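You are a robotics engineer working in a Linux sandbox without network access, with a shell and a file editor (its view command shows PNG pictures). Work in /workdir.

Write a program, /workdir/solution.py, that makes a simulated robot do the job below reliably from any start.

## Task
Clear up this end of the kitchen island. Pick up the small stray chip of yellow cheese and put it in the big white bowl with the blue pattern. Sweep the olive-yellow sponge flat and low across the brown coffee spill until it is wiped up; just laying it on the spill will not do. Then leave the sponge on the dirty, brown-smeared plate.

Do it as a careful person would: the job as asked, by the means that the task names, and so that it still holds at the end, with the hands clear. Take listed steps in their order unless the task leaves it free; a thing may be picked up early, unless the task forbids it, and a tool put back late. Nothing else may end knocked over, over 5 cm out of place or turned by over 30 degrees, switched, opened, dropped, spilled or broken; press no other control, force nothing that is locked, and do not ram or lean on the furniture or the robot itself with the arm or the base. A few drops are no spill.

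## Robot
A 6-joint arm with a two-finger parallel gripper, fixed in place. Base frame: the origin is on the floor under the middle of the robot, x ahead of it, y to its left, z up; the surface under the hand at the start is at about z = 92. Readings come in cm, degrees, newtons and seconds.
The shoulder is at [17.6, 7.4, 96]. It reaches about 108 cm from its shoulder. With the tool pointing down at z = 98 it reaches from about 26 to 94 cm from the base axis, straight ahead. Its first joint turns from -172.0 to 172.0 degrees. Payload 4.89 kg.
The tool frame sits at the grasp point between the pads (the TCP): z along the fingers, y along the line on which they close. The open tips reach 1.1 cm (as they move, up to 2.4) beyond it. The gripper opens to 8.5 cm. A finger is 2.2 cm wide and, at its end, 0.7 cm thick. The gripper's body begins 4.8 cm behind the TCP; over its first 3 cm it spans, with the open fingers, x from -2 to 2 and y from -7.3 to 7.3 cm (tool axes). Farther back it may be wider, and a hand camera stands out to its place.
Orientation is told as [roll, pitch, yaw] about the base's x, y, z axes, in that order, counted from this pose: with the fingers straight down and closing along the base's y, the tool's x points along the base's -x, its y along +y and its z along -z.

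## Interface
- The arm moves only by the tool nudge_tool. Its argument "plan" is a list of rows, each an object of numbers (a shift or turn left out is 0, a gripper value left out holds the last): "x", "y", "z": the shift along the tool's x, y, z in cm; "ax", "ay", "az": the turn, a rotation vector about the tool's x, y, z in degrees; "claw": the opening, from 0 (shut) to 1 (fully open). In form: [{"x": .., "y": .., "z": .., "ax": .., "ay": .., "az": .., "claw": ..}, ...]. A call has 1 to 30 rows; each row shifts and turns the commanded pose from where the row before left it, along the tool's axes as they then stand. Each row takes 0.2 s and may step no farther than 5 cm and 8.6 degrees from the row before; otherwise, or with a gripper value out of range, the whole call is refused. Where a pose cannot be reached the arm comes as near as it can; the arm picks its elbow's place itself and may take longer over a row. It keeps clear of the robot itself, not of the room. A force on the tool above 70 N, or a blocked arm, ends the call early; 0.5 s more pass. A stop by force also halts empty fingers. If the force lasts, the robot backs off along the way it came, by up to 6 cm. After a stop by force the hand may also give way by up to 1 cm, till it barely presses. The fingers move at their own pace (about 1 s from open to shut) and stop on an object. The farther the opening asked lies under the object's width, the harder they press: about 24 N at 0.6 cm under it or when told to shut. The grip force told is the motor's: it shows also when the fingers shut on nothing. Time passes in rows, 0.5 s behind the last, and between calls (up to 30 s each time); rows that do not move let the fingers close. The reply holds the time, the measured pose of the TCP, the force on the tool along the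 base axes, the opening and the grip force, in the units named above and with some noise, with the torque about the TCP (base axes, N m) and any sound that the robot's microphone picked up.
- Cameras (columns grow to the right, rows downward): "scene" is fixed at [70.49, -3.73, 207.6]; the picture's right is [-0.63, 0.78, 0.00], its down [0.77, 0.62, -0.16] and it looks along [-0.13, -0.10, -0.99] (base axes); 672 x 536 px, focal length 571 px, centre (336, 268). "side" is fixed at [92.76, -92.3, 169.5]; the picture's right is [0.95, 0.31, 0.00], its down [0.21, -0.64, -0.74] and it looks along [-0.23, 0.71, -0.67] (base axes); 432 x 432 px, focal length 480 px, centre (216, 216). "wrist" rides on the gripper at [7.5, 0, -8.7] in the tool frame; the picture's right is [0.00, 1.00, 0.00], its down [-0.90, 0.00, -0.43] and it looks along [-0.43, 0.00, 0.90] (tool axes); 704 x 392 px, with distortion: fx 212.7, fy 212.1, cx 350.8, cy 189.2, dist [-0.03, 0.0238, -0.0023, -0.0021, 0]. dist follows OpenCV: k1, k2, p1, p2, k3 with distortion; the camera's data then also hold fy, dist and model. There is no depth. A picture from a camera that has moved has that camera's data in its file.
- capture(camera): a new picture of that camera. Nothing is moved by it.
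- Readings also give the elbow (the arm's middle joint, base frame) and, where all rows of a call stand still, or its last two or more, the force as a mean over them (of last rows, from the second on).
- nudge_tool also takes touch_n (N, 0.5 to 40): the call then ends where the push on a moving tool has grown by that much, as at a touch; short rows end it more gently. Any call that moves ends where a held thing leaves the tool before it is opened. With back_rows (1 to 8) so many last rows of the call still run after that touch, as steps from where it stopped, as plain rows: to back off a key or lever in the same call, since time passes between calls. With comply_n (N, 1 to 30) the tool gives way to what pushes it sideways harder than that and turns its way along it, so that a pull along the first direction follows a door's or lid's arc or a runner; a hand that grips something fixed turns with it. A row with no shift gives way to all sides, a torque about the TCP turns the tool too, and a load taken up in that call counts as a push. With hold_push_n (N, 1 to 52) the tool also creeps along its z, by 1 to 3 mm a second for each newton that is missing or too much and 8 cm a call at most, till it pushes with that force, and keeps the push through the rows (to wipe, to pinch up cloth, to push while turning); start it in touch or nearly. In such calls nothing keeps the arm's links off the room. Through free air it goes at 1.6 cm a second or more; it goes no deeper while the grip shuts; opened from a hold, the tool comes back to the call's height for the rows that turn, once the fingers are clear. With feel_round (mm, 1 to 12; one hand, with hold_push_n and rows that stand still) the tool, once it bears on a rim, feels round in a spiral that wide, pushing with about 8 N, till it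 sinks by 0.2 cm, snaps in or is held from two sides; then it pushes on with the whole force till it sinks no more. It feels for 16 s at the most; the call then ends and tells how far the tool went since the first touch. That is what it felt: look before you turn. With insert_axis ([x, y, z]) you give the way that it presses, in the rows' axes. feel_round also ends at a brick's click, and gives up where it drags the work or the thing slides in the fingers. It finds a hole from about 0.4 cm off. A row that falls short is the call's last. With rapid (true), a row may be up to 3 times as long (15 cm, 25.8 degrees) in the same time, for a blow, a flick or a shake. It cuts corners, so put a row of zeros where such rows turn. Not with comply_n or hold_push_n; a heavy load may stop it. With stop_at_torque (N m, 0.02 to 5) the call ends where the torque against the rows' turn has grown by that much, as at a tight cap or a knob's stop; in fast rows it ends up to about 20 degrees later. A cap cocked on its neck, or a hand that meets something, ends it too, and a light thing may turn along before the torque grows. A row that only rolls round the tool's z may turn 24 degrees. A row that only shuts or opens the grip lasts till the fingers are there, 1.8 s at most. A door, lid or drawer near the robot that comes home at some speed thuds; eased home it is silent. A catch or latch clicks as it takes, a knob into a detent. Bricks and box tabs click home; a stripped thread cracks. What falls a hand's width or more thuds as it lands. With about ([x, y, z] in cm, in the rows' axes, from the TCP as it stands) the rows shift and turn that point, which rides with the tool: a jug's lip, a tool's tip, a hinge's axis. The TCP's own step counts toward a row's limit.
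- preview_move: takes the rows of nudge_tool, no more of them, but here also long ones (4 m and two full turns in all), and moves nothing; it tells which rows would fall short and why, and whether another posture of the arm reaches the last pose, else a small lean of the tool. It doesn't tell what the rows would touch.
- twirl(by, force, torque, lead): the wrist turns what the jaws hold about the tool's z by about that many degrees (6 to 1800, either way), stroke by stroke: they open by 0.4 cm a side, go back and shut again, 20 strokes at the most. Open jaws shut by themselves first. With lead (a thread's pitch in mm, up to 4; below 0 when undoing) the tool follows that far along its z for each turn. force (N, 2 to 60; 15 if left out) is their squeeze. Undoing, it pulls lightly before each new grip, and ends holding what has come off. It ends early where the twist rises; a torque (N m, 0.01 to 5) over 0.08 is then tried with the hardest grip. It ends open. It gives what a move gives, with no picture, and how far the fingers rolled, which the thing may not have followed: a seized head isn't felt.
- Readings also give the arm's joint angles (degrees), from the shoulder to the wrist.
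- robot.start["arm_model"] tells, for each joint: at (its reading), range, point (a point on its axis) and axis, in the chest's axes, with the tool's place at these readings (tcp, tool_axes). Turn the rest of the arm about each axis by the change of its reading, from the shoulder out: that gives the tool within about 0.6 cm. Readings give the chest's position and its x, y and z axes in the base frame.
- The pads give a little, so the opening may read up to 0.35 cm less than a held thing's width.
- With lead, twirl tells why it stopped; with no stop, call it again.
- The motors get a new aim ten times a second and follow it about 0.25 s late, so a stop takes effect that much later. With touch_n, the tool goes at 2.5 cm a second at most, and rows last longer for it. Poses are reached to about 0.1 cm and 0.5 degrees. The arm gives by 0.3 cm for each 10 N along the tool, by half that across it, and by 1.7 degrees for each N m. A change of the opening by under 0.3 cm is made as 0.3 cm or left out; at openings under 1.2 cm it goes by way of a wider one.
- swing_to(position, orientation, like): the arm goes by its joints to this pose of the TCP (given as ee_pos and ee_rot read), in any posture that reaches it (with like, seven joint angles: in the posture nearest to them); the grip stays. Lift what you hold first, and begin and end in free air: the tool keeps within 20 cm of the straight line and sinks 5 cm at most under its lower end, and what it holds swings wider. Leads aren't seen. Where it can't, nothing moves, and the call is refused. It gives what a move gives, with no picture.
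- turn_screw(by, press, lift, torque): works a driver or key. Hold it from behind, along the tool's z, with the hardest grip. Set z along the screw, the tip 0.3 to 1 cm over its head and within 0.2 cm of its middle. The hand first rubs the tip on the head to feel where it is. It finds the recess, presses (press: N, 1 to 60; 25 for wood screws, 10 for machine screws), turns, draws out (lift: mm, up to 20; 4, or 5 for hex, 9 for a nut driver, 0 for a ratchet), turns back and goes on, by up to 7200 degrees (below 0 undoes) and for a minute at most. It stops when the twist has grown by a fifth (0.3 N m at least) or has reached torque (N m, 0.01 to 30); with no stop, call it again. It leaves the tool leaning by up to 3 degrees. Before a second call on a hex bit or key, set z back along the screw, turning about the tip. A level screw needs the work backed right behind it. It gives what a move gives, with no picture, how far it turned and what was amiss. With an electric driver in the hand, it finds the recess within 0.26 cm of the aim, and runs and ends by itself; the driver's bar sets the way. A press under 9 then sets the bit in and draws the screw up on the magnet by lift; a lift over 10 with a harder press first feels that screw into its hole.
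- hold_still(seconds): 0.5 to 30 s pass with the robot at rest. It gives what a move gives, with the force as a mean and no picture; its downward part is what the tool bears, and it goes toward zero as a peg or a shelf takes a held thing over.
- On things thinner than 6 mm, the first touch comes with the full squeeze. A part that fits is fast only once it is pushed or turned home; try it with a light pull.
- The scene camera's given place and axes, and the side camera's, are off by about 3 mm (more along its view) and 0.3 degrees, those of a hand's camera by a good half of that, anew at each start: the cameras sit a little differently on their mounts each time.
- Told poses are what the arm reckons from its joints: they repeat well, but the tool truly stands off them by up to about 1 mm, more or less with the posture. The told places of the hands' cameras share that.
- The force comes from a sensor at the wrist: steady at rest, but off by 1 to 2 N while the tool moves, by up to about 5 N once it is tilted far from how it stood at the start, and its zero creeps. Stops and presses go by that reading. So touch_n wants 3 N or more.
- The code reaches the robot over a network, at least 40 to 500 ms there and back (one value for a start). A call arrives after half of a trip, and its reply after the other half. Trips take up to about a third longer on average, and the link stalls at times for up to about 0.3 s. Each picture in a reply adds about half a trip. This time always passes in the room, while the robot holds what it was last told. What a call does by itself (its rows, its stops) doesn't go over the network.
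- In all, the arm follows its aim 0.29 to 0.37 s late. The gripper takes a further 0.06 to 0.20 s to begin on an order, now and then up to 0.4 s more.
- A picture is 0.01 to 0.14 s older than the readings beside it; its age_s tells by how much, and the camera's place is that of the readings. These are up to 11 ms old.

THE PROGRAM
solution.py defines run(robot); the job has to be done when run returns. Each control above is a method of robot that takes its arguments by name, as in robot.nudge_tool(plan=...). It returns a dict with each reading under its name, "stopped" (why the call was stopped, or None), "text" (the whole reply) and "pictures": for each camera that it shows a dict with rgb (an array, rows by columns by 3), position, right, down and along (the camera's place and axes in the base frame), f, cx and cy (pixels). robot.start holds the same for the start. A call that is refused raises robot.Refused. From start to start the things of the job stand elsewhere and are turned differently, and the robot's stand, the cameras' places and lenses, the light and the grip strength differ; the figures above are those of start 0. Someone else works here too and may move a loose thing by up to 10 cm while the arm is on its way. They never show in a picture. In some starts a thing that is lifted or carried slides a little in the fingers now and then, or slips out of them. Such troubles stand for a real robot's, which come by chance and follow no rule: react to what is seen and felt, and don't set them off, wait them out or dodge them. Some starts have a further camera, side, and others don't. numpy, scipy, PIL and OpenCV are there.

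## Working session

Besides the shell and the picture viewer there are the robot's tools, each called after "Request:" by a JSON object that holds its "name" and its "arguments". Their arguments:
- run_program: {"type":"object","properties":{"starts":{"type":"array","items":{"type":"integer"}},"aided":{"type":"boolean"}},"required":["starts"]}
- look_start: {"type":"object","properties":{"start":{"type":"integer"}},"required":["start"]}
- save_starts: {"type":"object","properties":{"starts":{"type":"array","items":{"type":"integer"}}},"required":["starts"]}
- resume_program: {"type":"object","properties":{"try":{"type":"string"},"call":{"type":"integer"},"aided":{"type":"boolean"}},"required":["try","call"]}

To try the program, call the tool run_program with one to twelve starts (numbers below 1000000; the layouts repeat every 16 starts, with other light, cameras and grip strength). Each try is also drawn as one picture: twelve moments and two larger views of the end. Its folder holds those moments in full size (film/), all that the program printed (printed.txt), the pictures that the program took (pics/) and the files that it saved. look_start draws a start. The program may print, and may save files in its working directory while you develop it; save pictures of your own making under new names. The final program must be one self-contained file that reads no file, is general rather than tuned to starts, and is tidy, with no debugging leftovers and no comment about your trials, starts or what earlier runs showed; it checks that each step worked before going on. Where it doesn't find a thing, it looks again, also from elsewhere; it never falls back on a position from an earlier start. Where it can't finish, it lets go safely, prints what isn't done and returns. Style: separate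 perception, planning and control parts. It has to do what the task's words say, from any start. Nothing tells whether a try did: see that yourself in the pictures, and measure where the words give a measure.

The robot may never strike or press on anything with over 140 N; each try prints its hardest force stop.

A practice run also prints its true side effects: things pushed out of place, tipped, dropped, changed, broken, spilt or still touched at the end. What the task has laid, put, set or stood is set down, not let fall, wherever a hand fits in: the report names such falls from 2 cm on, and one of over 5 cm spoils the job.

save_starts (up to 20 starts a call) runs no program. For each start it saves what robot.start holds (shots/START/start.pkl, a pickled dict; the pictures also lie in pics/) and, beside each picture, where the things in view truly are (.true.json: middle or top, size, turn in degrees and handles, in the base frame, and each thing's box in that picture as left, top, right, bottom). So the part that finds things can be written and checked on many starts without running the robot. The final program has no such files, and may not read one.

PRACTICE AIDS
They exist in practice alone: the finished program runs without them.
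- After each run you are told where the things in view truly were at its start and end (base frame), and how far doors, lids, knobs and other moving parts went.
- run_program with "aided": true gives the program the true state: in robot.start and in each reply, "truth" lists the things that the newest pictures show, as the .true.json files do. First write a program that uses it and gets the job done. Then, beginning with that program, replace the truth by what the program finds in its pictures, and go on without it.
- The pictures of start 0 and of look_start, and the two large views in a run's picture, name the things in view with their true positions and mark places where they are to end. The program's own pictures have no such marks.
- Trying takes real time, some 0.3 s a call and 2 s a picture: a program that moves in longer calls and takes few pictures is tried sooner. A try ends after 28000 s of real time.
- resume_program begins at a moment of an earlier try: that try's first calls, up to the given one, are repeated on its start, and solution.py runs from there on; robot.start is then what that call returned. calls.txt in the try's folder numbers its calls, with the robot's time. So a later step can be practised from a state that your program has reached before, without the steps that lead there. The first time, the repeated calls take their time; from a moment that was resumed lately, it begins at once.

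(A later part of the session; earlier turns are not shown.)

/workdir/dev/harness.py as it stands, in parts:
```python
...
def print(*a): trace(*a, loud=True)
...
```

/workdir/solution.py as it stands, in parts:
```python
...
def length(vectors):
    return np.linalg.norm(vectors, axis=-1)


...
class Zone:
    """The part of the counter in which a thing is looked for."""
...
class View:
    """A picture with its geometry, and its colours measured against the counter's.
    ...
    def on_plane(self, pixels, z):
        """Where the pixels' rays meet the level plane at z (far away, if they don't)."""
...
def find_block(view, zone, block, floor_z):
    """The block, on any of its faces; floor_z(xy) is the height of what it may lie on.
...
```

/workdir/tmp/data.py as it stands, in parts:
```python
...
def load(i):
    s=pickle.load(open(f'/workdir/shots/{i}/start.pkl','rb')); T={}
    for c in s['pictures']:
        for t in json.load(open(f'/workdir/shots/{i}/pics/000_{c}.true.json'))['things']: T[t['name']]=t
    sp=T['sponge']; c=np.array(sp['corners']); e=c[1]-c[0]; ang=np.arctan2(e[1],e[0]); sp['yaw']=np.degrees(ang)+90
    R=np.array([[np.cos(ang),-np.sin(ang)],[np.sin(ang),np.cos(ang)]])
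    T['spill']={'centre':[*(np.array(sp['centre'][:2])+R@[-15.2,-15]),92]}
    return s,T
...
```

```bash
cd /workdir && python3 tmp/spillcheck.py 023
```

```text
023_start1020 brown cm2 before 66, after 0.0 (wrist, bare 0.96), 0.0 (fixed, bare 1.00)
023_start1021 brown cm2 before 65, after 0.0 (wrist, bare 0.96), 0.0 (fixed, bare 1.00)
023_start1022 brown cm2 before 64, after 0.0 (wrist, bare 0.96), 0.0 (fixed, bare 1.00)
023_start1023 brown cm2 before 65, after 0.0 (wrist, bare 0.96), 0.0 (fixed, bare 1.00)
023_start135797 brown cm2 before 63, after 0.0 (wrist, bare 0.96), 0.0 (fixed, bare 1.00)
023_start271828 brown cm2 before 67, after 0.0 (wrist, bare 0.95), 0.0 (fixed, bare 1.00)
023_start314159 brown cm2 before 66, after 0.0 (wrist, bare 0.96), 0.0 (fixed, bare 1.00)
023_start48820 brown cm2 before 65, after 0.0 (wrist, bare 0.96), 0.0 (fixed, bare 1.00)
023_start52817 brown cm2 before 63, after 0.0 (wrist, bare 0.96), 0.0 (fixed, bare 1.00)
023_start604213 brown cm2 before 63, after 0.0 (wrist, bare 0.95), 0.0 (fixed, bare 1.00)
023_start777001 brown cm2 before 65, after 0.0 (wrist, bare 0.96), 0.0 (fixed, bare 1.00)
023_start90342 brown cm2 before 65, after 0.0 (wrist, bare 0.96), 0.0 (fixed, bare 1.00)
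```

View /workdir/tmp/spill.png

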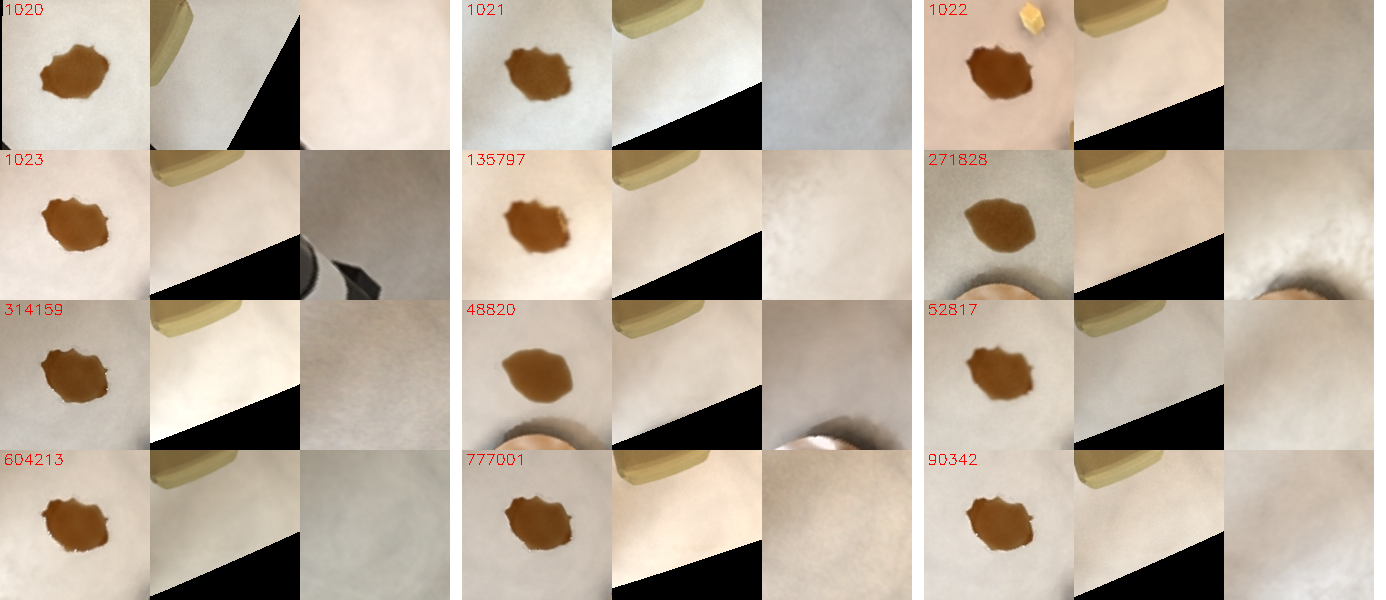

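Request:
{"name": "run_program", "arguments": {"starts": [400000,400017,400034,400051,400070,400087,400104,400122,400139,400156,400173,400190], "aided": false}}

```text
start 400000: the program ran to its end; ended at 146 s after 83 calls; force stops 0; side effects: none; picture: runs/024_start400000/film.png
truly, at the start (base frame, cm): hard cheese middle [75.0, -52.8, 93.0], turned 47.0 degrees; patterned bowl middle [88.0, -32.7, 96.3], turned 117.0 degrees; sponge middle [65.0, -5.0, 93.6]; supper plate middle [45.2, 1.1, 93.0], turned -71.0 degrees
truly, at the end (base frame, cm): hard cheese middle [86.1, -32.1, 93.6], turned -108.0 degrees; patterned bowl middle [88.0, -32.7, 96.3], turned 117.0 degrees; sponge middle [45.2, 1.1, 94.5]; supper plate middle [45.2, 1.1, 93.0], turned -71.0 degrees
Done: cheese in the bowl, spill wiped up, sponge on the plate.

start 400017: the program ran to its end; ended at 200 s after 102 calls; force stops 0; side effects: none; picture: runs/024_start400017/film.png
truly, at the start (base frame, cm): hard cheese middle [76.2, -40.0, 93.0], turned 150.0 degrees; patterned bowl middle [98.6, -49.1, 96.3], turned -116.0 degrees; sponge middle [70.0, -5.0, 93.6]; supper plate middle [69.3, 15.5, 93.0], turned 86.0 degrees
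truly, at the end (base frame, cm): hard cheese middle [95.8, -47.9, 93.6], turned 65.0 degrees; patterned bowl middle [98.6, -49.1, 96.3], turned -116.0 degrees; sponge middle [69.5, 15.3, 94.5]; supper plate middle [69.3, 15.5, 93.0], turned 86.0 degrees; ribbed mug middle [98.7, 6.9, 98.9], turned 35.0 degrees; wooden cooking spoon middle [102.4, 23.6, 109.7], turned -155.0 degrees; stoneware spoon jug middle [102.0, 25.0, 105.3], turned -160.0 degrees; black tray middle [102.0, 0.0, 92.8], turned 180.0 degrees; speckled mug middle [106.5, -5.4, 98.9], turned -125.0 degrees; skimmer middle [107.0, 28.5, 110.6], turned 24.0 degrees; wooden trivet middle [104.5, 25.9, 94.5], turned 180.0 degrees
truly, parts that move: pop-up plug slides from 0 (shut) to 6 (open) mm: 0 at the start, 0 to 0 on the way, 0 at the end
Setback: the cheese no longer shows where it was
Done: cheese in the bowl, spill wiped up, sponge on the plate.

start 400034: the program ran to its end; ended at 169 s after 99 calls; force stops 0; side effects: none; picture: runs/024_start400034/film.png
truly, at the start (base frame, cm): hard cheese middle [26.2, -80.6, 93.0], turned -140.0 degrees; patterned bowl middle [48.9, -96.5, 96.3], turned -68.0 degrees; sponge middle [49.5, -42.4, 93.6]; supper plate middle [55.3, -10.5, 93.0], turned 81.0 degrees
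truly, at the end (base frame, cm): hard cheese middle [47.1, -94.0, 93.6], turned 117.0 degrees; patterned bowl middle [48.8, -96.5, 96.3], turned -68.0 degrees; sponge middle [55.4, -10.5, 94.5]; supper plate middle [55.3, -10.5, 93.0], turned 81.0 degrees
truly, parts that move: pop-up plug slides from 0 (shut) to 6 (open) mm: 0 at the start, 0 to 0 on the way, 0 at the end
Setback: stopped in row 5: the held thing left the tool; the commanded pose is now the measured one
Done: cheese in the bowl, spill wiped up, sponge on the plate.

start 400051: the program ran to its end; ended at 146 s after 82 calls; force stops 0; side effects: none; picture: runs/024_start400051/film.png
truly, at the start (base frame, cm): hard cheese middle [48.2, -30.1, 93.0], turned 29.0 degrees; patterned bowl middle [102.5, -42.7, 96.3], turned 7.0 degrees; sponge middle [65.0, 5.0, 93.6]; supper plate middle [44.9, 12.2, 93.0], turned -127.0 degrees
truly, at the end (base frame, cm): hard cheese middle [99.7, -41.9, 93.6], turned -20.0 degrees; patterned bowl middle [102.5, -42.7, 96.3], turned 7.0 degrees; sponge middle [45.0, 12.3, 94.5]; supper plate middle [44.9, 12.2, 93.0], turned -127.0 degrees
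Done: cheese in the bowl, spill wiped up, sponge on the plate.

start 400070: the program ran to its end; ended at 156 s after 83 calls; force stops 0; side effects: none; picture: runs/024_start400070/film.png
truly, at the start (base frame, cm): hard cheese middle [75.5, -33.1, 93.0], turned -76.0 degrees; patterned bowl middle [92.8, -48.5, 96.3], turned 87.0 degrees; sponge middle [65.0, -5.0, 93.6]; supper plate middle [68.3, 13.6, 93.0], turned -100.0 degrees
truly, at the end (base frame, cm): hard cheese middle [93.1, -48.9, 93.6], turned -116.0 degrees; patterned bowl middle [92.8, -48.5, 96.3], turned 87.0 degrees; sponge middle [68.3, 13.6, 94.5]; supper plate middle [68.3, 13.6, 93.0], turned -100.0 degrees; ribbed mug middle [93.7, 6.9, 98.9], turned 35.0 degrees; wooden cooking spoon middle [97.4, 23.6, 109.7], turned -155.0 degrees; stoneware spoon jug middle [97.0, 25.0, 105.3], turned -160.0 degrees; black tray middle [97.0, 0.0, 92.8], turned -180.0 degrees; speckled mug middle [101.5, -5.3, 98.9], turned -125.0 degrees; skimmer middle [101.9, 28.6, 110.6], turned 24.0 degrees; wooden trivet middle [99.5, 26.0, 94.5], turned -180.0 degrees; terracotta trivet middle [99.5, 26.0, 92.9], turned -180.0 degrees
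Done: cheese in the bowl, spill wiped up, sponge on the plate.

start 400087: the program ran to its end; ended at 173 s after 83 calls; force stops 0; side effects: none; picture: runs/024_start400087/film.png
truly, at the start (base frame, cm): hard cheese middle [75.1, -44.3, 93.0], turned -88.0 degrees; patterned bowl middle [102.0, -43.8, 96.3], turned 72.0 degrees; sponge middle [70.0, -10.0, 93.6]; supper plate middle [68.2, 18.0, 93.0], turned 163.0 degrees
truly, at the end (base frame, cm): hard cheese middle [99.4, -42.8, 93.6], turned -111.0 degrees; patterned bowl middle [102.0, -43.8, 96.3], turned 72.0 degrees; sponge middle [68.0, 18.0, 94.5]; supper plate middle [68.2, 18.0, 93.0], turned 163.0 degrees; wooden cooking spoon middle [102.4, 18.6, 109.7], turned -155.0 degrees; ribbed mug middle [98.7, 1.9, 98.9], turned 35.0 degrees; stoneware spoon jug middle [102.0, 20.0, 105.3], turned -160.0 degrees; skimmer middle [107.0, 23.5, 110.6], turned 24.0 degrees; wooden trivet middle [104.5, 20.9, 94.5], turned 180.0 degrees; terracotta trivet middle [104.5, 21.0, 92.9], turned 180.0 degrees; black tray middle [102.0, -5.0, 92.8], turned 180.0 degrees
truly, parts that move: pop-up plug slides from 0 (shut) to 6 (open) mm: 0 at the start, 0 to 0 on the way, 0 at the end
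Done: cheese in the bowl, spill wiped up, sponge on the plate.

start 400104: the program ran to its end; ended at 160 s after 84 calls; force stops 0; side effects: none; picture: runs/024_start400104/film.png
truly, at the start (base frame, cm): hard cheese middle [8.0, -71.2, 93.0], turned 147.0 degrees; patterned bowl middle [40.4, -88.3, 96.3], turned -40.0 degrees; sponge middle [38.9, -46.0, 93.6]; supper plate middle [38.0, -26.0, 93.0], turned -132.0 degrees
truly, at the end (base frame, cm): hard cheese middle [39.3, -86.3, 93.6], turned 115.0 degrees; patterned bowl middle [40.4, -88.3, 96.3], turned -40.0 degrees; sponge middle [37.9, -26.3, 94.5]; supper plate middle [38.0, -26.0, 93.0], turned -132.0 degrees
Done: cheese in the bowl, spill wiped up, sponge on the plate.

start 400122: the program ran to its end; ended at 146 s after 83 calls; force stops 0; side effects: none; picture: runs/024_start400122/film.png
truly, at the start (base frame, cm): hard cheese middle [52.7, -50.7, 93.0], turned -179.0 degrees; patterned bowl middle [82.1, -37.7, 96.3], turned 77.0 degrees; sponge middle [65.0, 0.0, 93.6]; supper plate middle [41.9, 4.9, 93.0], turned -88.0 degrees
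truly, at the end (base frame, cm): hard cheese middle [81.7, -37.8, 93.6], turned 157.0 degrees; patterned bowl middle [82.1, -37.7, 96.3], turned 77.0 degrees; sponge middle [42.1, 5.0, 94.5]; supper plate middle [41.9, 4.9, 93.0], turned -88.0 degrees
Done: cheese in the bowl, spill wiped up, sponge on the plate.

start 400139: the program ran to its end; ended at 149 s after 84 calls; force stops 0; side effects: none; picture: runs/024_start400139/film.png
truly, at the start (base frame, cm): hard cheese middle [66.6, -35.3, 93.0], turned 107.0 degrees; patterned bowl middle [104.1, -37.8, 96.3], turned 117.0 degrees; sponge middle [65.0, 5.0, 93.6]; supper plate middle [56.1, 29.6, 93.0], turned -42.0 degrees
truly, at the end (base frame, cm): hard cheese middle [101.2, -37.0, 93.6], turned 73.0 degrees; patterned bowl middle [104.1, -37.8, 96.3], turned 117.0 degrees; sponge middle [56.2, 29.5, 94.5]; supper plate middle [56.1, 29.6, 93.0], turned -42.0 degrees; wooden cooking spoon middle [97.4, 33.6, 109.7], turned -155.0 degrees; ribbed mug middle [93.7, 16.9, 98.9], turned 35.0 degrees; stoneware spoon jug middle [97.0, 35.0, 105.3], turned -160.0 degrees
truly, parts that move: pop-up plug slides from 0 (shut) to 6 (open) mm: 0 at the start, 0 to 0 on the way, 0 at the end
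Done: cheese in the bowl, spill wiped up, sponge on the plate.

start 400156: the program ran to its end; ended at 183 s after 102 calls; force stops 0; side effects: none; picture: runs/024_start400156/film.png
truly, at the start (base frame, cm): hard cheese middle [7.6, -82.8, 93.0], turned 123.0 degrees; patterned bowl middle [40.9, -100.4, 96.3], turned -6.0 degrees; sponge middle [49.5, -42.4, 93.6]; supper plate middle [48.1, -20.5, 93.0], turned -54.0 degrees
truly, at the end (base frame, cm): hard cheese middle [39.9, -98.4, 93.6], turned 22.0 degrees; patterned bowl middle [40.9, -100.4, 96.3], turned -6.0 degrees; sponge middle [48.1, -20.6, 94.5]; supper plate middle [48.1, -20.5, 93.0], turned -54.0 degrees
Setback: stopped in row 5: the held thing left the tool; the commanded pose is now the measured one
Done: cheese in the bowl, spill wiped up, sponge on the plate.

start 400173: the program ran to its end; ended at 143 s after 83 calls; force stops 0; side effects: none; picture: runs/024_start400173/film.png
truly, at the start (base frame, cm): hard cheese middle [43.0, -57.9, 93.0], turned -83.0 degrees; patterned bowl middle [83.7, -38.4, 96.3], turned 130.0 degrees; sponge middle [65.0, -5.0, 93.6]; supper plate middle [44.7, 11.7, 93.0], turned -23.0 degrees
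truly, at the end (base frame, cm): hard cheese middle [83.5, -38.3, 93.6], turned -113.0 degrees; patterned bowl middle [83.7, -38.4, 96.3], turned 130.0 degrees; sponge middle [44.7, 11.6, 94.5]; supper plate middle [44.7, 11.7, 93.0], turned -23.0 degrees
Done: cheese in the bowl, spill wiped up, sponge on the plate.

start 400190: the program ran to its end; ended at 169 s after 100 calls; force stops 0; side effects: none; picture: runs/024_start400190/film.png
truly, at the start (base frame, cm): hard cheese middle [60.5, -27.4, 93.0], turned -142.0 degrees; patterned bowl middle [93.7, -47.0, 96.3], turned 135.0 degrees; sponge middle [70.0, -5.0, 93.6]; supper plate middle [59.4, 21.3, 93.0], turned -165.0 degrees
truly, at the end (base frame, cm): hard cheese middle [94.1, -47.3, 93.6], turned 155.0 degrees; patterned bowl middle [93.7, -47.0, 96.3], turned 135.0 degrees; sponge middle [59.5, 21.3, 94.5]; supper plate middle [59.4, 21.3, 93.0], turned -165.0 degrees; wooden cooking spoon middle [102.4, 23.6, 109.7], turned -155.0 degrees; ribbed mug middle [98.7, 6.9, 98.9], turned 35.0 degrees
truly, parts that move: pop-up plug slides from 0 (shut) to 6 (open) mm: 0 at the start, 0 to 0 on the way, 0 at the end
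Setback: the cheese no longer shows where it was
Done: cheese in the bowl, spill wiped up, sponge on the plate.
```

Request:
{"name": "run_program", "arguments": {"starts": [861232,23458,590211,7726,933335,118296,345674,689019,250012,471117,802401,66665], "aided": false}}

```text
start 861232: the program ran to its end; ended at 149 s after 83 calls; force stops 0; side effects: none; picture: runs/025_start861232/film.png
truly, at the start (base frame, cm): hard cheese middle [75.0, -52.8, 93.0], turned 47.0 degrees; patterned bowl middle [88.0, -32.7, 96.3], turned 117.0 degrees; sponge middle [65.0, -5.0, 93.6]; supper plate middle [45.2, 1.1, 93.0], turned -71.0 degrees
truly, at the end (base frame, cm): hard cheese middle [86.1, -31.9, 93.6], turned -18.0 degrees; patterned bowl middle [88.0, -32.7, 96.3], turned 117.0 degrees; sponge middle [45.2, 1.2, 94.5]; supper plate middle [45.2, 1.1, 93.0], turned -71.0 degrees
Done: cheese in the bowl, spill wiped up, sponge on the plate.

start 23458: the program ran to its end; ended at 204 s after 95 calls; force stops 0; side effects: none; picture: runs/025_start23458/film.png
truly, at the start (base frame, cm): hard cheese middle [26.2, -80.6, 93.0], turned -140.0 degrees; patterned bowl middle [48.9, -96.5, 96.3], turned -68.0 degrees; sponge middle [49.5, -42.4, 93.6]; supper plate middle [55.3, -10.5, 93.0], turned 81.0 degrees
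truly, at the end (base frame, cm): hard cheese middle [48.0, -94.5, 93.6], turned 117.0 degrees; patterned bowl middle [48.9, -96.5, 96.3], turned -68.0 degrees; sponge middle [55.4, -10.5, 94.5]; supper plate middle [55.3, -10.5, 93.0], turned 81.0 degrees
truly, parts that move: pop-up plug slides from 0 (shut) to 6 (open) mm: 0 at the start, 0 to 0 on the way, 0 at the end
Setback: the cheese no longer shows where it was
Done: cheese in the bowl, spill wiped up, sponge on the plate.

start 590211: the program ran to its end; ended at 146 s after 83 calls; force stops 0; side effects: none; picture: runs/025_start590211/film.png
truly, at the start (base frame, cm): hard cheese middle [48.2, -30.1, 93.0], turned 29.0 degrees; patterned bowl middle [102.5, -42.7, 96.3], turned 7.0 degrees; sponge middle [65.0, 5.0, 93.6]; supper plate middle [44.9, 12.2, 93.0], turned -127.0 degrees
truly, at the end (base frame, cm): hard cheese middle [99.9, -41.9, 93.6], turned -20.0 degrees; patterned bowl middle [102.5, -42.7, 96.3], turned 7.0 degrees; sponge middle [45.1, 12.1, 94.5]; supper plate middle [44.9, 12.2, 93.0], turned -127.0 degrees
Done: cheese in the bowl, spill wiped up, sponge on the plate.

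start 7726: the program ran to its end; ended at 207 s after 134 calls; force stops 0; side effects: none; picture: runs/025_start7726/film.png
truly, at the start (base frame, cm): hard cheese middle [60.5, -27.4, 93.0], turned -142.0 degrees; patterned bowl middle [93.7, -47.0, 96.3], turned 135.0 degrees; sponge middle [70.0, -5.0, 93.6]; supper plate middle [59.4, 21.3, 93.0], turned -165.0 degrees
truly, at the end (base frame, cm): hard cheese middle [92.0, -46.6, 93.6], turned 155.0 degrees; patterned bowl middle [93.7, -47.0, 96.3], turned 135.0 degrees; sponge middle [59.4, 21.3, 94.5]; supper plate middle [59.4, 21.3, 93.0], turned -165.0 degrees; wooden cooking spoon middle [102.4, 23.6, 109.7], turned -155.0 degrees; ribbed mug middle [98.7, 6.9, 98.9], turned 35.0 degrees
truly, parts that move: pop-up plug slides from 0 (shut) to 6 (open) mm: 0 at the start, 0 to 0 on the way, 0 at the end
Setback: the cheese no longer shows where it was
Setback: stopped in row 4: the held thing left the tool; the commanded pose is now the measured one
Setback: stopped in row 5: the held thing left the tool; the commanded pose is now the measured one
Done: cheese in the bowl, spill wiped up, sponge on the plate.

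start 933335: the program ran to its end; ended at 171 s after 83 calls; force stops 0; side effects: none; picture: runs/025_start933335/film.png
truly, at the start (base frame, cm): hard cheese middle [75.1, -44.3, 93.0], turned -88.0 degrees; patterned bowl middle [102.0, -43.8, 96.3], turned 72.0 degrees; sponge middle [70.0, -10.0, 93.6]; supper plate middle [68.2, 18.0, 93.0], turned 163.0 degrees
truly, at the end (base frame, cm): hard cheese middle [99.3, -42.8, 93.6], turned -111.0 degrees; patterned bowl middle [102.0, -43.8, 96.3], turned 72.0 degrees; sponge middle [68.2, 18.0, 94.5]; supper plate middle [68.2, 18.0, 93.0], turned 163.0 degrees; wooden cooking spoon middle [102.4, 18.6, 109.7], turned -155.0 degrees; ribbed mug middle [98.7, 1.9, 98.9], turned 35.0 degrees; stoneware spoon jug middle [102.0, 20.0, 105.3], turned -160.0 degrees; skimmer middle [107.0, 23.5, 110.6], turned 24.0 degrees; wooden trivet middle [104.5, 20.9, 94.5], turned 180.0 degrees; terracotta trivet middle [104.5, 21.0, 92.9], turned 180.0 degrees; black tray middle [102.0, -5.0, 92.8], turned 180.0 degrees
truly, parts that move: pop-up plug slides from 0 (shut) to 6 (open) mm: 0 at the start, 0 to 0 on the way, 0 at the end
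Done: cheese in the bowl, spill wiped up, sponge on the plate.

start 118296: the program ran to its end; ended at 148 s after 86 calls; force stops 0; side effects: none; picture: runs/025_start118296/film.png
truly, at the start (base frame, cm): hard cheese middle [8.0, -71.2, 93.0], turned 147.0 degrees; patterned bowl middle [40.4, -88.3, 96.3], turned -40.0 degrees; sponge middle [38.9, -46.0, 93.6]; supper plate middle [38.0, -26.0, 93.0], turned -132.0 degrees
truly, at the end (base frame, cm): hard cheese middle [39.3, -85.9, 93.6], turned 115.0 degrees; patterned bowl middle [40.4, -88.3, 96.3], turned -40.0 degrees; sponge middle [38.0, -26.0, 94.5]; supper plate middle [38.0, -26.0, 93.0], turned -132.0 degrees
Done: cheese in the bowl, spill wiped up, sponge on the plate.

start 345674: the program ran to its end; ended at 154 s after 83 calls; force stops 0; side effects: none; picture: runs/025_start345674/film.png
truly, at the start (base frame, cm): hard cheese middle [52.7, -50.7, 93.0], turned -179.0 degrees; patterned bowl middle [82.1, -37.7, 96.3], turned 77.0 degrees; sponge middle [65.0, 0.0, 93.6]; supper plate middle [41.9, 4.9, 93.0], turned -88.0 degrees
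truly, at the end (base frame, cm): hard cheese middle [82.1, -37.6, 93.6], turned 157.0 degrees; patterned bowl middle [82.1, -37.7, 96.3], turned 77.0 degrees; sponge middle [41.7, 4.9, 94.5]; supper plate middle [41.9, 4.9, 93.0], turned -88.0 degrees
Done: cheese in the bowl, spill wiped up, sponge on the plate.

start 689019: the program ran to its end; ended at 151 s after 83 calls; force stops 0; side effects: none; picture: runs/025_start689019/film.png
truly, at the start (base frame, cm): hard cheese middle [66.6, -35.3, 93.0], turned 107.0 degrees; patterned bowl middle [104.1, -37.8, 96.3], turned 117.0 degrees; sponge middle [65.0, 5.0, 93.6]; supper plate middle [56.1, 29.6, 93.0], turned -42.0 degrees
truly, at the end (base frame, cm): hard cheese middle [101.2, -37.0, 93.6], turned 72.0 degrees; patterned bowl middle [104.1, -37.8, 96.3], turned 117.0 degrees; sponge middle [56.2, 29.7, 94.5]; supper plate middle [56.1, 29.6, 93.0], turned -42.0 degrees; wooden cooking spoon middle [97.4, 33.6, 109.7], turned -155.0 degrees; ribbed mug middle [93.7, 16.9, 98.9], turned 35.0 degrees; stoneware spoon jug middle [97.0, 35.0, 105.3], turned -160.0 degrees
truly, parts that move: pop-up plug slides from 0 (shut) to 6 (open) mm: 0 at the start, 0 to 0 on the way, 0 at the end
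Done: cheese in the bowl, spill wiped up, sponge on the plate.

start 250012: the program ran to its end; ended at 156 s after 84 calls; force stops 0; side effects: none; picture: runs/025_start250012/film.png
truly, at the start (base frame, cm): hard cheese middle [7.6, -82.8, 93.0], turned 123.0 degrees; patterned bowl middle [40.9, -100.4, 96.3], turned -6.0 degrees; sponge middle [49.5, -42.4, 93.6]; supper plate middle [48.1, -20.5, 93.0], turned -54.0 degrees
truly, at the end (base frame, cm): hard cheese middle [40.0, -98.2, 93.6], turned 22.0 degrees; patterned bowl middle [40.9, -100.4, 96.3], turned -6.0 degrees; sponge middle [48.2, -20.5, 94.5]; supper plate middle [48.1, -20.5, 93.0], turned -54.0 degrees
Done: cheese in the bowl, spill wiped up, sponge on the plate.

start 471117: the program ran to its end; ended at 153 s after 86 calls; force stops 0; side effects: none; picture: runs/025_start471117/film.png
truly, at the start (base frame, cm): hard cheese middle [43.0, -57.9, 93.0], turned -83.0 degrees; patterned bowl middle [83.7, -38.4, 96.3], turned 130.0 degrees; sponge middle [65.0, -5.0, 93.6]; supper plate middle [44.7, 11.7, 93.0], turned -23.0 degrees
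truly, at the end (base frame, cm): hard cheese middle [83.4, -38.1, 93.6], turned -112.0 degrees; patterned bowl middle [83.7, -38.4, 96.3], turned 130.0 degrees; sponge middle [44.8, 11.7, 94.5]; supper plate middle [44.7, 11.7, 93.0], turned -23.0 degrees
Done: cheese in the bowl, spill wiped up, sponge on the plate.

start 802401: the program ran to its end; ended at 166 s after 96 calls; force stops 0; side effects: none; picture: runs/025_start802401/film.png
truly, at the start (base frame, cm): hard cheese middle [76.2, -40.0, 93.0], turned 150.0 degrees; patterned bowl middle [98.6, -49.1, 96.3], turned -116.0 degrees; sponge middle [70.0, -5.0, 93.6]; supper plate middle [69.3, 15.5, 93.0], turned 86.0 degrees
truly, at the end (base frame, cm): hard cheese middle [96.4, -48.0, 93.6], turned -24.0 degrees; patterned bowl middle [98.6, -49.1, 96.3], turned -116.0 degrees; sponge middle [69.1, 15.5, 94.5]; supper plate middle [69.3, 15.5, 93.0], turned 86.0 degrees; ribbed mug middle [98.7, 6.9, 98.9], turned 35.0 degrees; wooden cooking spoon middle [102.4, 23.6, 109.7], turned -155.0 degrees; stoneware spoon jug middle [102.0, 25.0, 105.3], turned -160.0 degrees; black tray middle [102.0, 0.0, 92.8], turned 180.0 degrees; speckled mug middle [106.5, -5.4, 98.9], turned -125.0 degrees; skimmer middle [107.0, 28.5, 110.6], turned 24.0 degrees; wooden trivet middle [104.5, 25.9, 94.5], turned 180.0 degrees
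truly, parts that move: pop-up plug slides from 0 (shut) to 6 (open) mm: 0 at the start, 0 to 0 on the way, 0 at the end
Setback: the cheese no longer shows where it was
Done: cheese in the bowl, spill wiped up, sponge on the plate.

start 66665: the program ran to its end; ended at 147 s after 84 calls; force stops 0; side effects: none; picture: runs/025_start66665/film.png
truly, at the start (base frame, cm): hard cheese middle [54.7, -42.9, 93.0], turned 130.0 degrees; patterned bowl middle [86.2, -42.0, 96.3], turned -44.0 degrees; sponge middle [65.0, 0.0, 93.6]; supper plate middle [59.2, 23.6, 93.0], turned -131.0 degrees
truly, at the end (base frame, cm): hard cheese middle [83.9, -41.2, 93.6], turned 66.0 degrees; patterned bowl middle [86.2, -42.0, 96.3], turned -44.0 degrees; sponge middle [59.4, 23.6, 94.5]; supper plate middle [59.2, 23.6, 93.0], turned -131.0 degrees; wooden cooking spoon middle [97.4, 28.6, 109.7], turned -155.0 degrees; ribbed mug middle [93.7, 11.9, 98.9], turned 35.0 degrees; stoneware spoon jug middle [97.0, 30.0, 105.3], turned -160.0 degrees; black tray middle [97.0, 5.0, 92.8], turned -180.0 degrees; skimmer middle [101.9, 33.6, 110.6], turned 24.0 degrees
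truly, parts that move: pop-up plug slides from 0 (shut) to 6 (open) mm: 0 at the start, 0 to 0 on the way, 0 at the end
Done: cheese in the bowl, spill wiped up, sponge on the plate.
```

```bash
cd /workdir && python3 tmp/spillcheck.py 024 && cp tmp/spill.png tmp/spill24.png && python3 tmp/spillcheck.py 025 && python3 -c "
from PIL import Image; import numpy as np
Image.fromarray(np.vstack([np.array(Image.open(f)) for f in ('tmp/spill24.png','tmp/spill.png')])).save('tmp/spill2.png')"
```

```text
024_start400000 brown cm2 before 65, after 0.0 (wrist, bare 0.95), 0.0 (fixed, bare 1.00)
024_start400017 brown cm2 before 61, after 0.0 (wrist, bare 0.96), 0.0 (fixed, bare 1.00)
024_start400034 brown cm2 before 60, after 0.0 (wrist, bare 0.96), 0.0 (fixed, bare 1.00)
024_start400051 brown cm2 before 59, after 0.0 (wrist, bare 0.96), 0.0 (fixed, bare 1.00)
024_start400070 brown cm2 before 65, after 0.0 (wrist, bare 0.96), 0.0 (fixed, bare 1.00)
024_start400087 brown cm2 before 63, after 0.0 (wrist, bare 0.95), 0.0 (fixed, bare 1.00)
024_start400104 brown cm2 before 65, after 0.0 (wrist, bare 0.95), 0.0 (fixed, bare 1.00)
024_start400122 brown cm2 before 65, after 0.0 (wrist, bare 0.96), 0.0 (fixed, bare 1.00)
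024_start400139 brown cm2 before 63, after 0.0 (wrist, bare 0.96), 0.0 (fixed, bare 1.00)
024_start400156 brown cm2 before 64, after 0.0 (wrist, bare 0.96), 0.0 (fixed, bare 1.00)
024_start400173 brown cm2 before 64, after 0.0 (wrist, bare 0.96), 0.0 (fixed, bare 1.00)
024_start400190 brown cm2 before 61, after 0.0 (wrist, bare 0.96), 0.0 (fixed, bare 1.00)
025_start118296 brown cm2 before 64, after 0.0 (wrist, bare 0.96), 0.0 (fixed, bare 1.00)
025_start23458 brown cm2 before 65, after 0.0 (wrist, bare 0.97), 0.0 (fixed, bare 1.00)
025_start250012 brown cm2 before 64, after 0.0 (wrist, bare 0.96), 0.0 (fixed, bare 1.00)
025_start345674 brown cm2 before 65, after 0.0 (wrist, bare 0.96), 0.0 (fixed, bare 1.00)
025_start471117 brown cm2 before 64, after 0.0 (wrist, bare 0.96), 0.0 (fixed, bare 1.00)
025_start590211 brown cm2 before 64, after 0.0 (wrist, bare 0.96), 0.0 (fixed, bare 1.00)
025_start66665 brown cm2 before 62, after 0.0 (wrist, bare 0.96), 0.0 (fixed, bare 1.00)
025_start689019 brown cm2 before 63, after 0.0 (wrist, bare 0.96), 0.0 (fixed, bare 1.00)
025_start7726 brown cm2 before 63, after 0.0 (wrist, bare 0.96), 0.0 (fixed, bare 1.00)
025_start802401 brown cm2 before 65, after 0.0 (wrist, bare 0.96), 0.0 (fixed, bare 1.00)
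025_start861232 brown cm2 before 65, after 0.0 (wrist, bare 0.96), 0.0 (fixed, bare 1.00)
025_start933335 brown cm2 before 64, after 0.0 (wrist, bare 0.95), 0.0 (fixed, bare 1.00)
```

View /workdir/tmp/spill2.png

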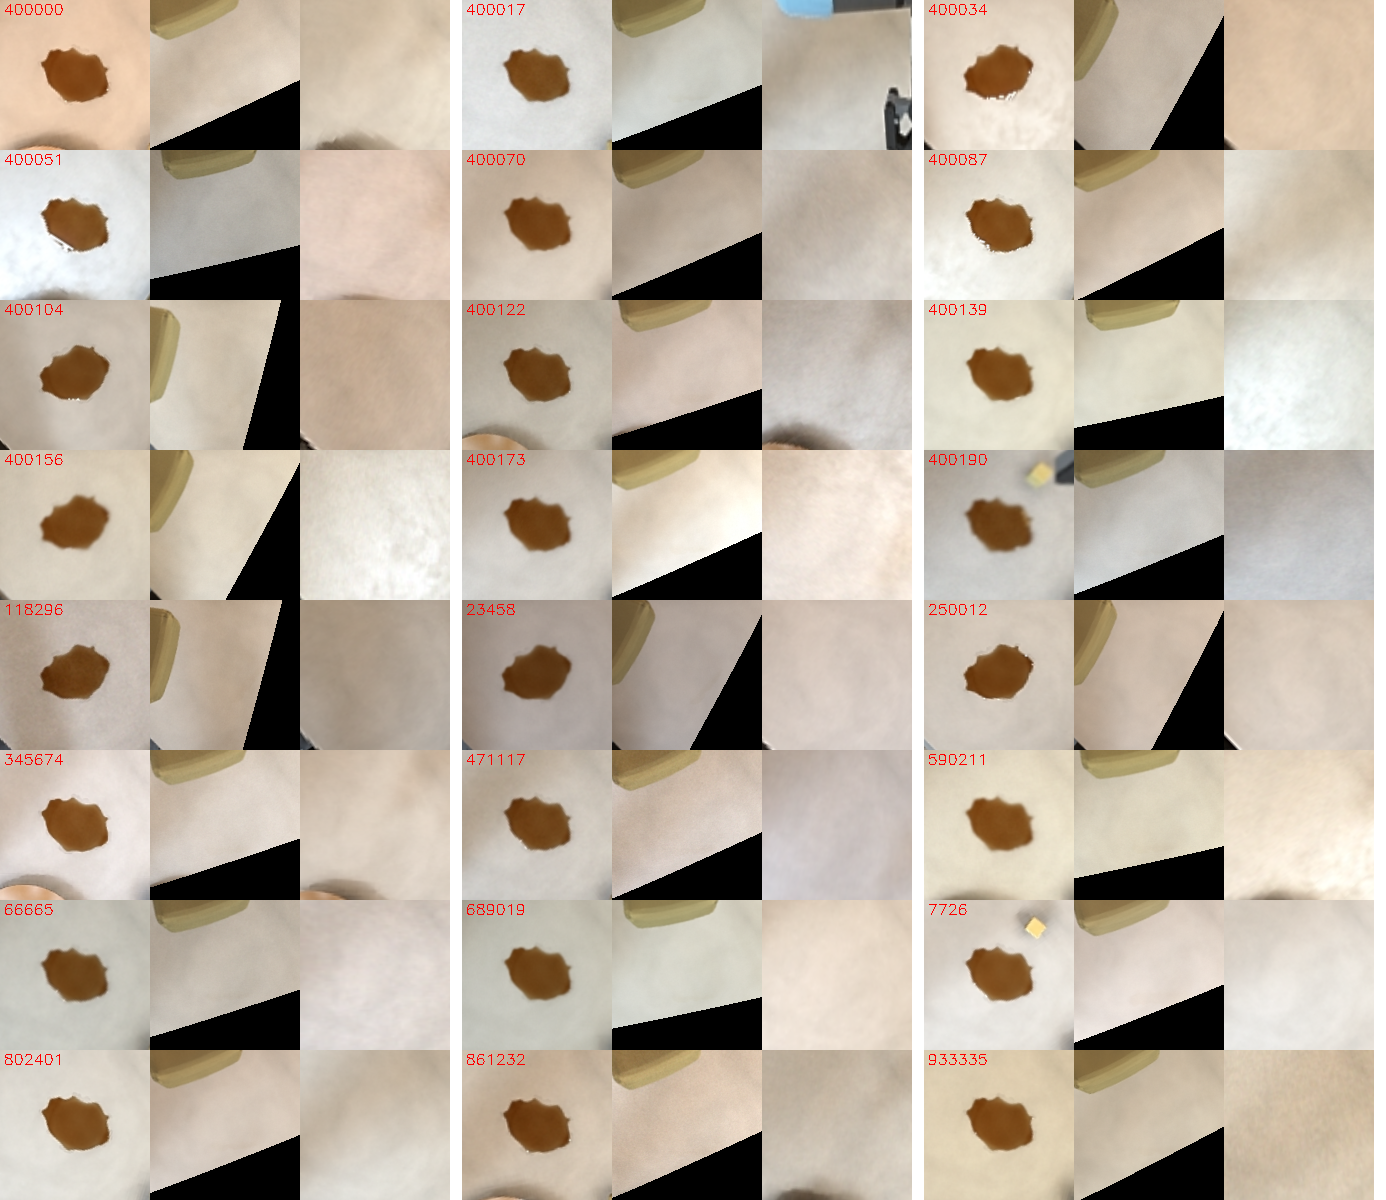

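```bash
cd /workdir && cmp solution.py final_v1.py && for r in runs/02[2-5]_*; do cmp -s $r/solution.py solution.py || echo differs $r; done; grep -c Setback runs/02[2-5]_*/printed.txt | grep -v ":0"; cat > tmp/events.py <<'E'
import sys,glob,json,os,importlib.util
import numpy as np, cv2
from PIL import Image
spec=importlib.util.spec_from_file_location('S','/workdir/solution.py'); S=importlib.util.module_from_spec(spec); sys.modules['S']=S; spec.loader.exec_module(S)
def pic(f):
    d=json.load(open(f[:-4]+'.json')); d=d.get('camera',d) if isinstance(d.get('camera'),dict) else d; d['rgb']=np.array(Image.open(f).convert('RGB')); return d
for s in (1009,1021,52817,400017,400190,23458,802401,7726,400034,400156):
    r=glob.glob(f'runs/02?_start{s}')[0]; F=sorted(glob.glob(r+'/pics/*.png')); sc=S.View(pic([f for f in F if 'scene' in f][0]))
    zone=S.Zone(sc.on_plane(sc.centre,92.0),100); track={'c':[], 's':[]}
    for f in F:
        if 'wrist' not in f: continue
        v=S.View(pic(f))
        if v.origin[2]>120 or v.origin[2]<104: continue
        for k,b in (('c',S.CHEESE),('s',S.SPONGE)):
            seen=S.find_block(v,S.Zone(v.origin[:2],16),b,lambda xy:92.0)
            if seen and seen.doubt<0.6 and (not track[k] or S.length(track[k][-1][1]-seen.xy)>1.0): track[k].append((os.path.basename(f)[:3],seen.xy))
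    print(s,*[k+': '+' '.join('%s(%.0f,%.0f)'%(n,*xy) for n,xy in t) for k,t in track.items()],sep=' | ')
E
python3 tmp/events.py
```

```text
runs/022_start1009/printed.txt:1
runs/023_start1021/printed.txt:1
runs/023_start52817/printed.txt:1
runs/024_start400017/printed.txt:1
runs/024_start400034/printed.txt:1
runs/024_start400156/printed.txt:1
runs/024_start400190/printed.txt:1
runs/025_start23458/printed.txt:1
runs/025_start7726/printed.txt:3
runs/025_start802401/printed.txt:1
1009 | c: 004(76,-40) 026(81,-35) 056(96,-48) | s: 044(92,-46) 063(70,-5) 119(69,16)
1021 | c: 004(43,-58) 012(41,-66) 048(83,-39) | s: 055(65,-5) 111(45,12)
52817 | c: 004(76,-40) 012(73,-44) 049(96,-48) | s: 036(91,-46) 056(70,-5) 111(69,16)
400017 | c: 004(76,-40) 026(82,-32) 055(96,-48) | s: 043(92,-46) 062(70,-5) 115(70,15)
400190 | c: 004(61,-27) 021(58,-33) 052(94,-47) | s: 040(91,-45) 059(70,-5) 115(59,21)
23458 | c: 004(26,-80) 013(23,-86) 048(48,-94) | s: 038(46,-91) 055(49,-42) 101(56,-9) 109(55,-11)
802401 | c: 004(76,-40) 012(84,-42) 047(96,-48) | s: 037(92,-46) 054(70,-5) 110(69,15)
7726 | c: 004(61,-28) 030(58,-20) 069(58,-21) 090(92,-47) | s: 078(86,-44) 097(70,-5) 149(60,21)
400034 | c: 004(26,-81) 050(47,-94) | s: 040(45,-90) 057(50,-43) 112(56,-10)
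400156 | c: 004(8,-83) 025(9,-83) 056(40,-98) | s: 044(38,-93) 063(50,-42) 116(48,-21)
```

View /workdir/runs/025_start7726/film.png

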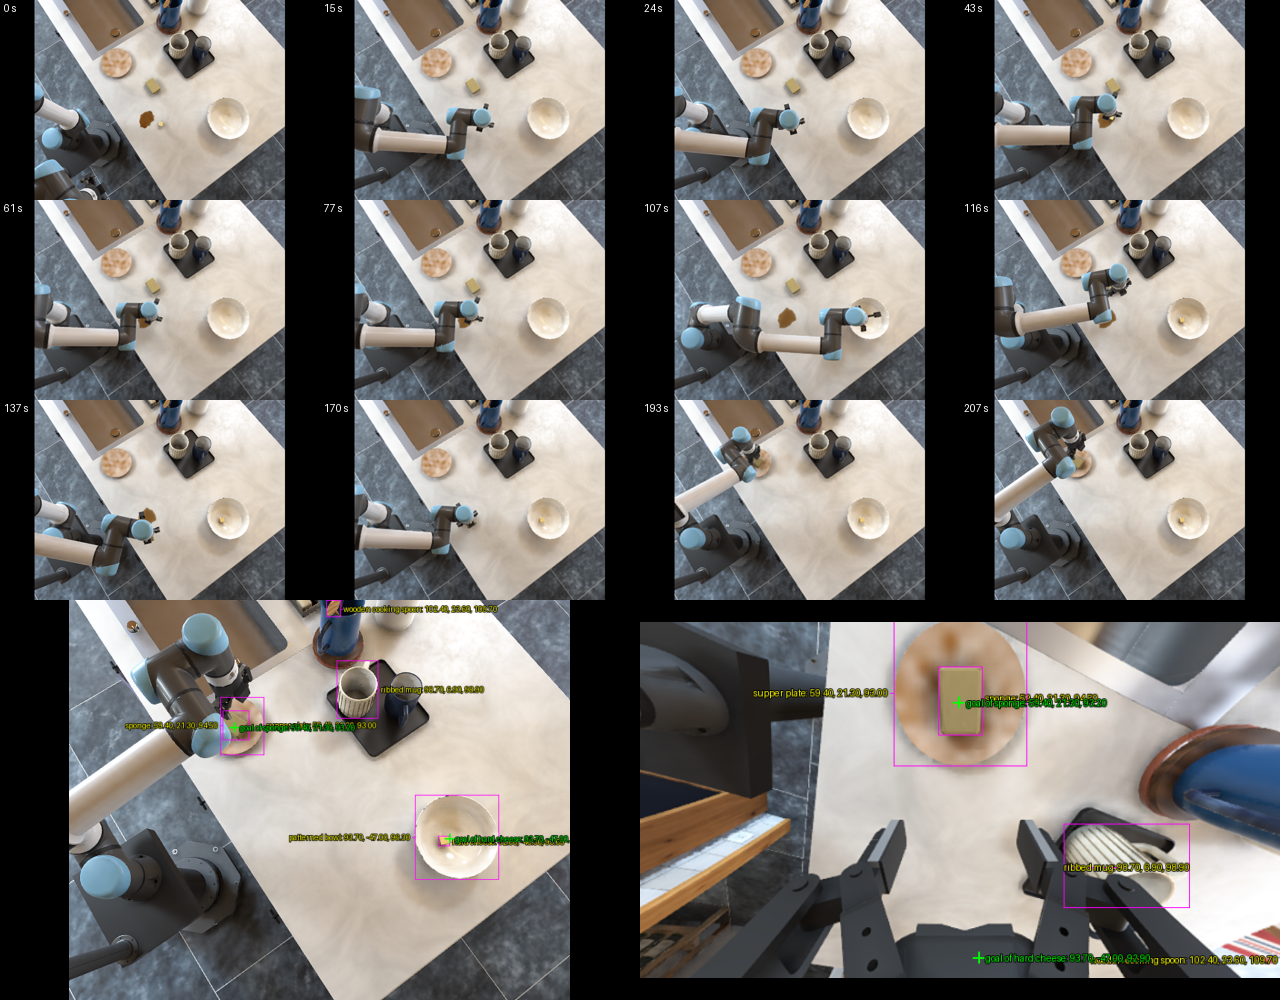

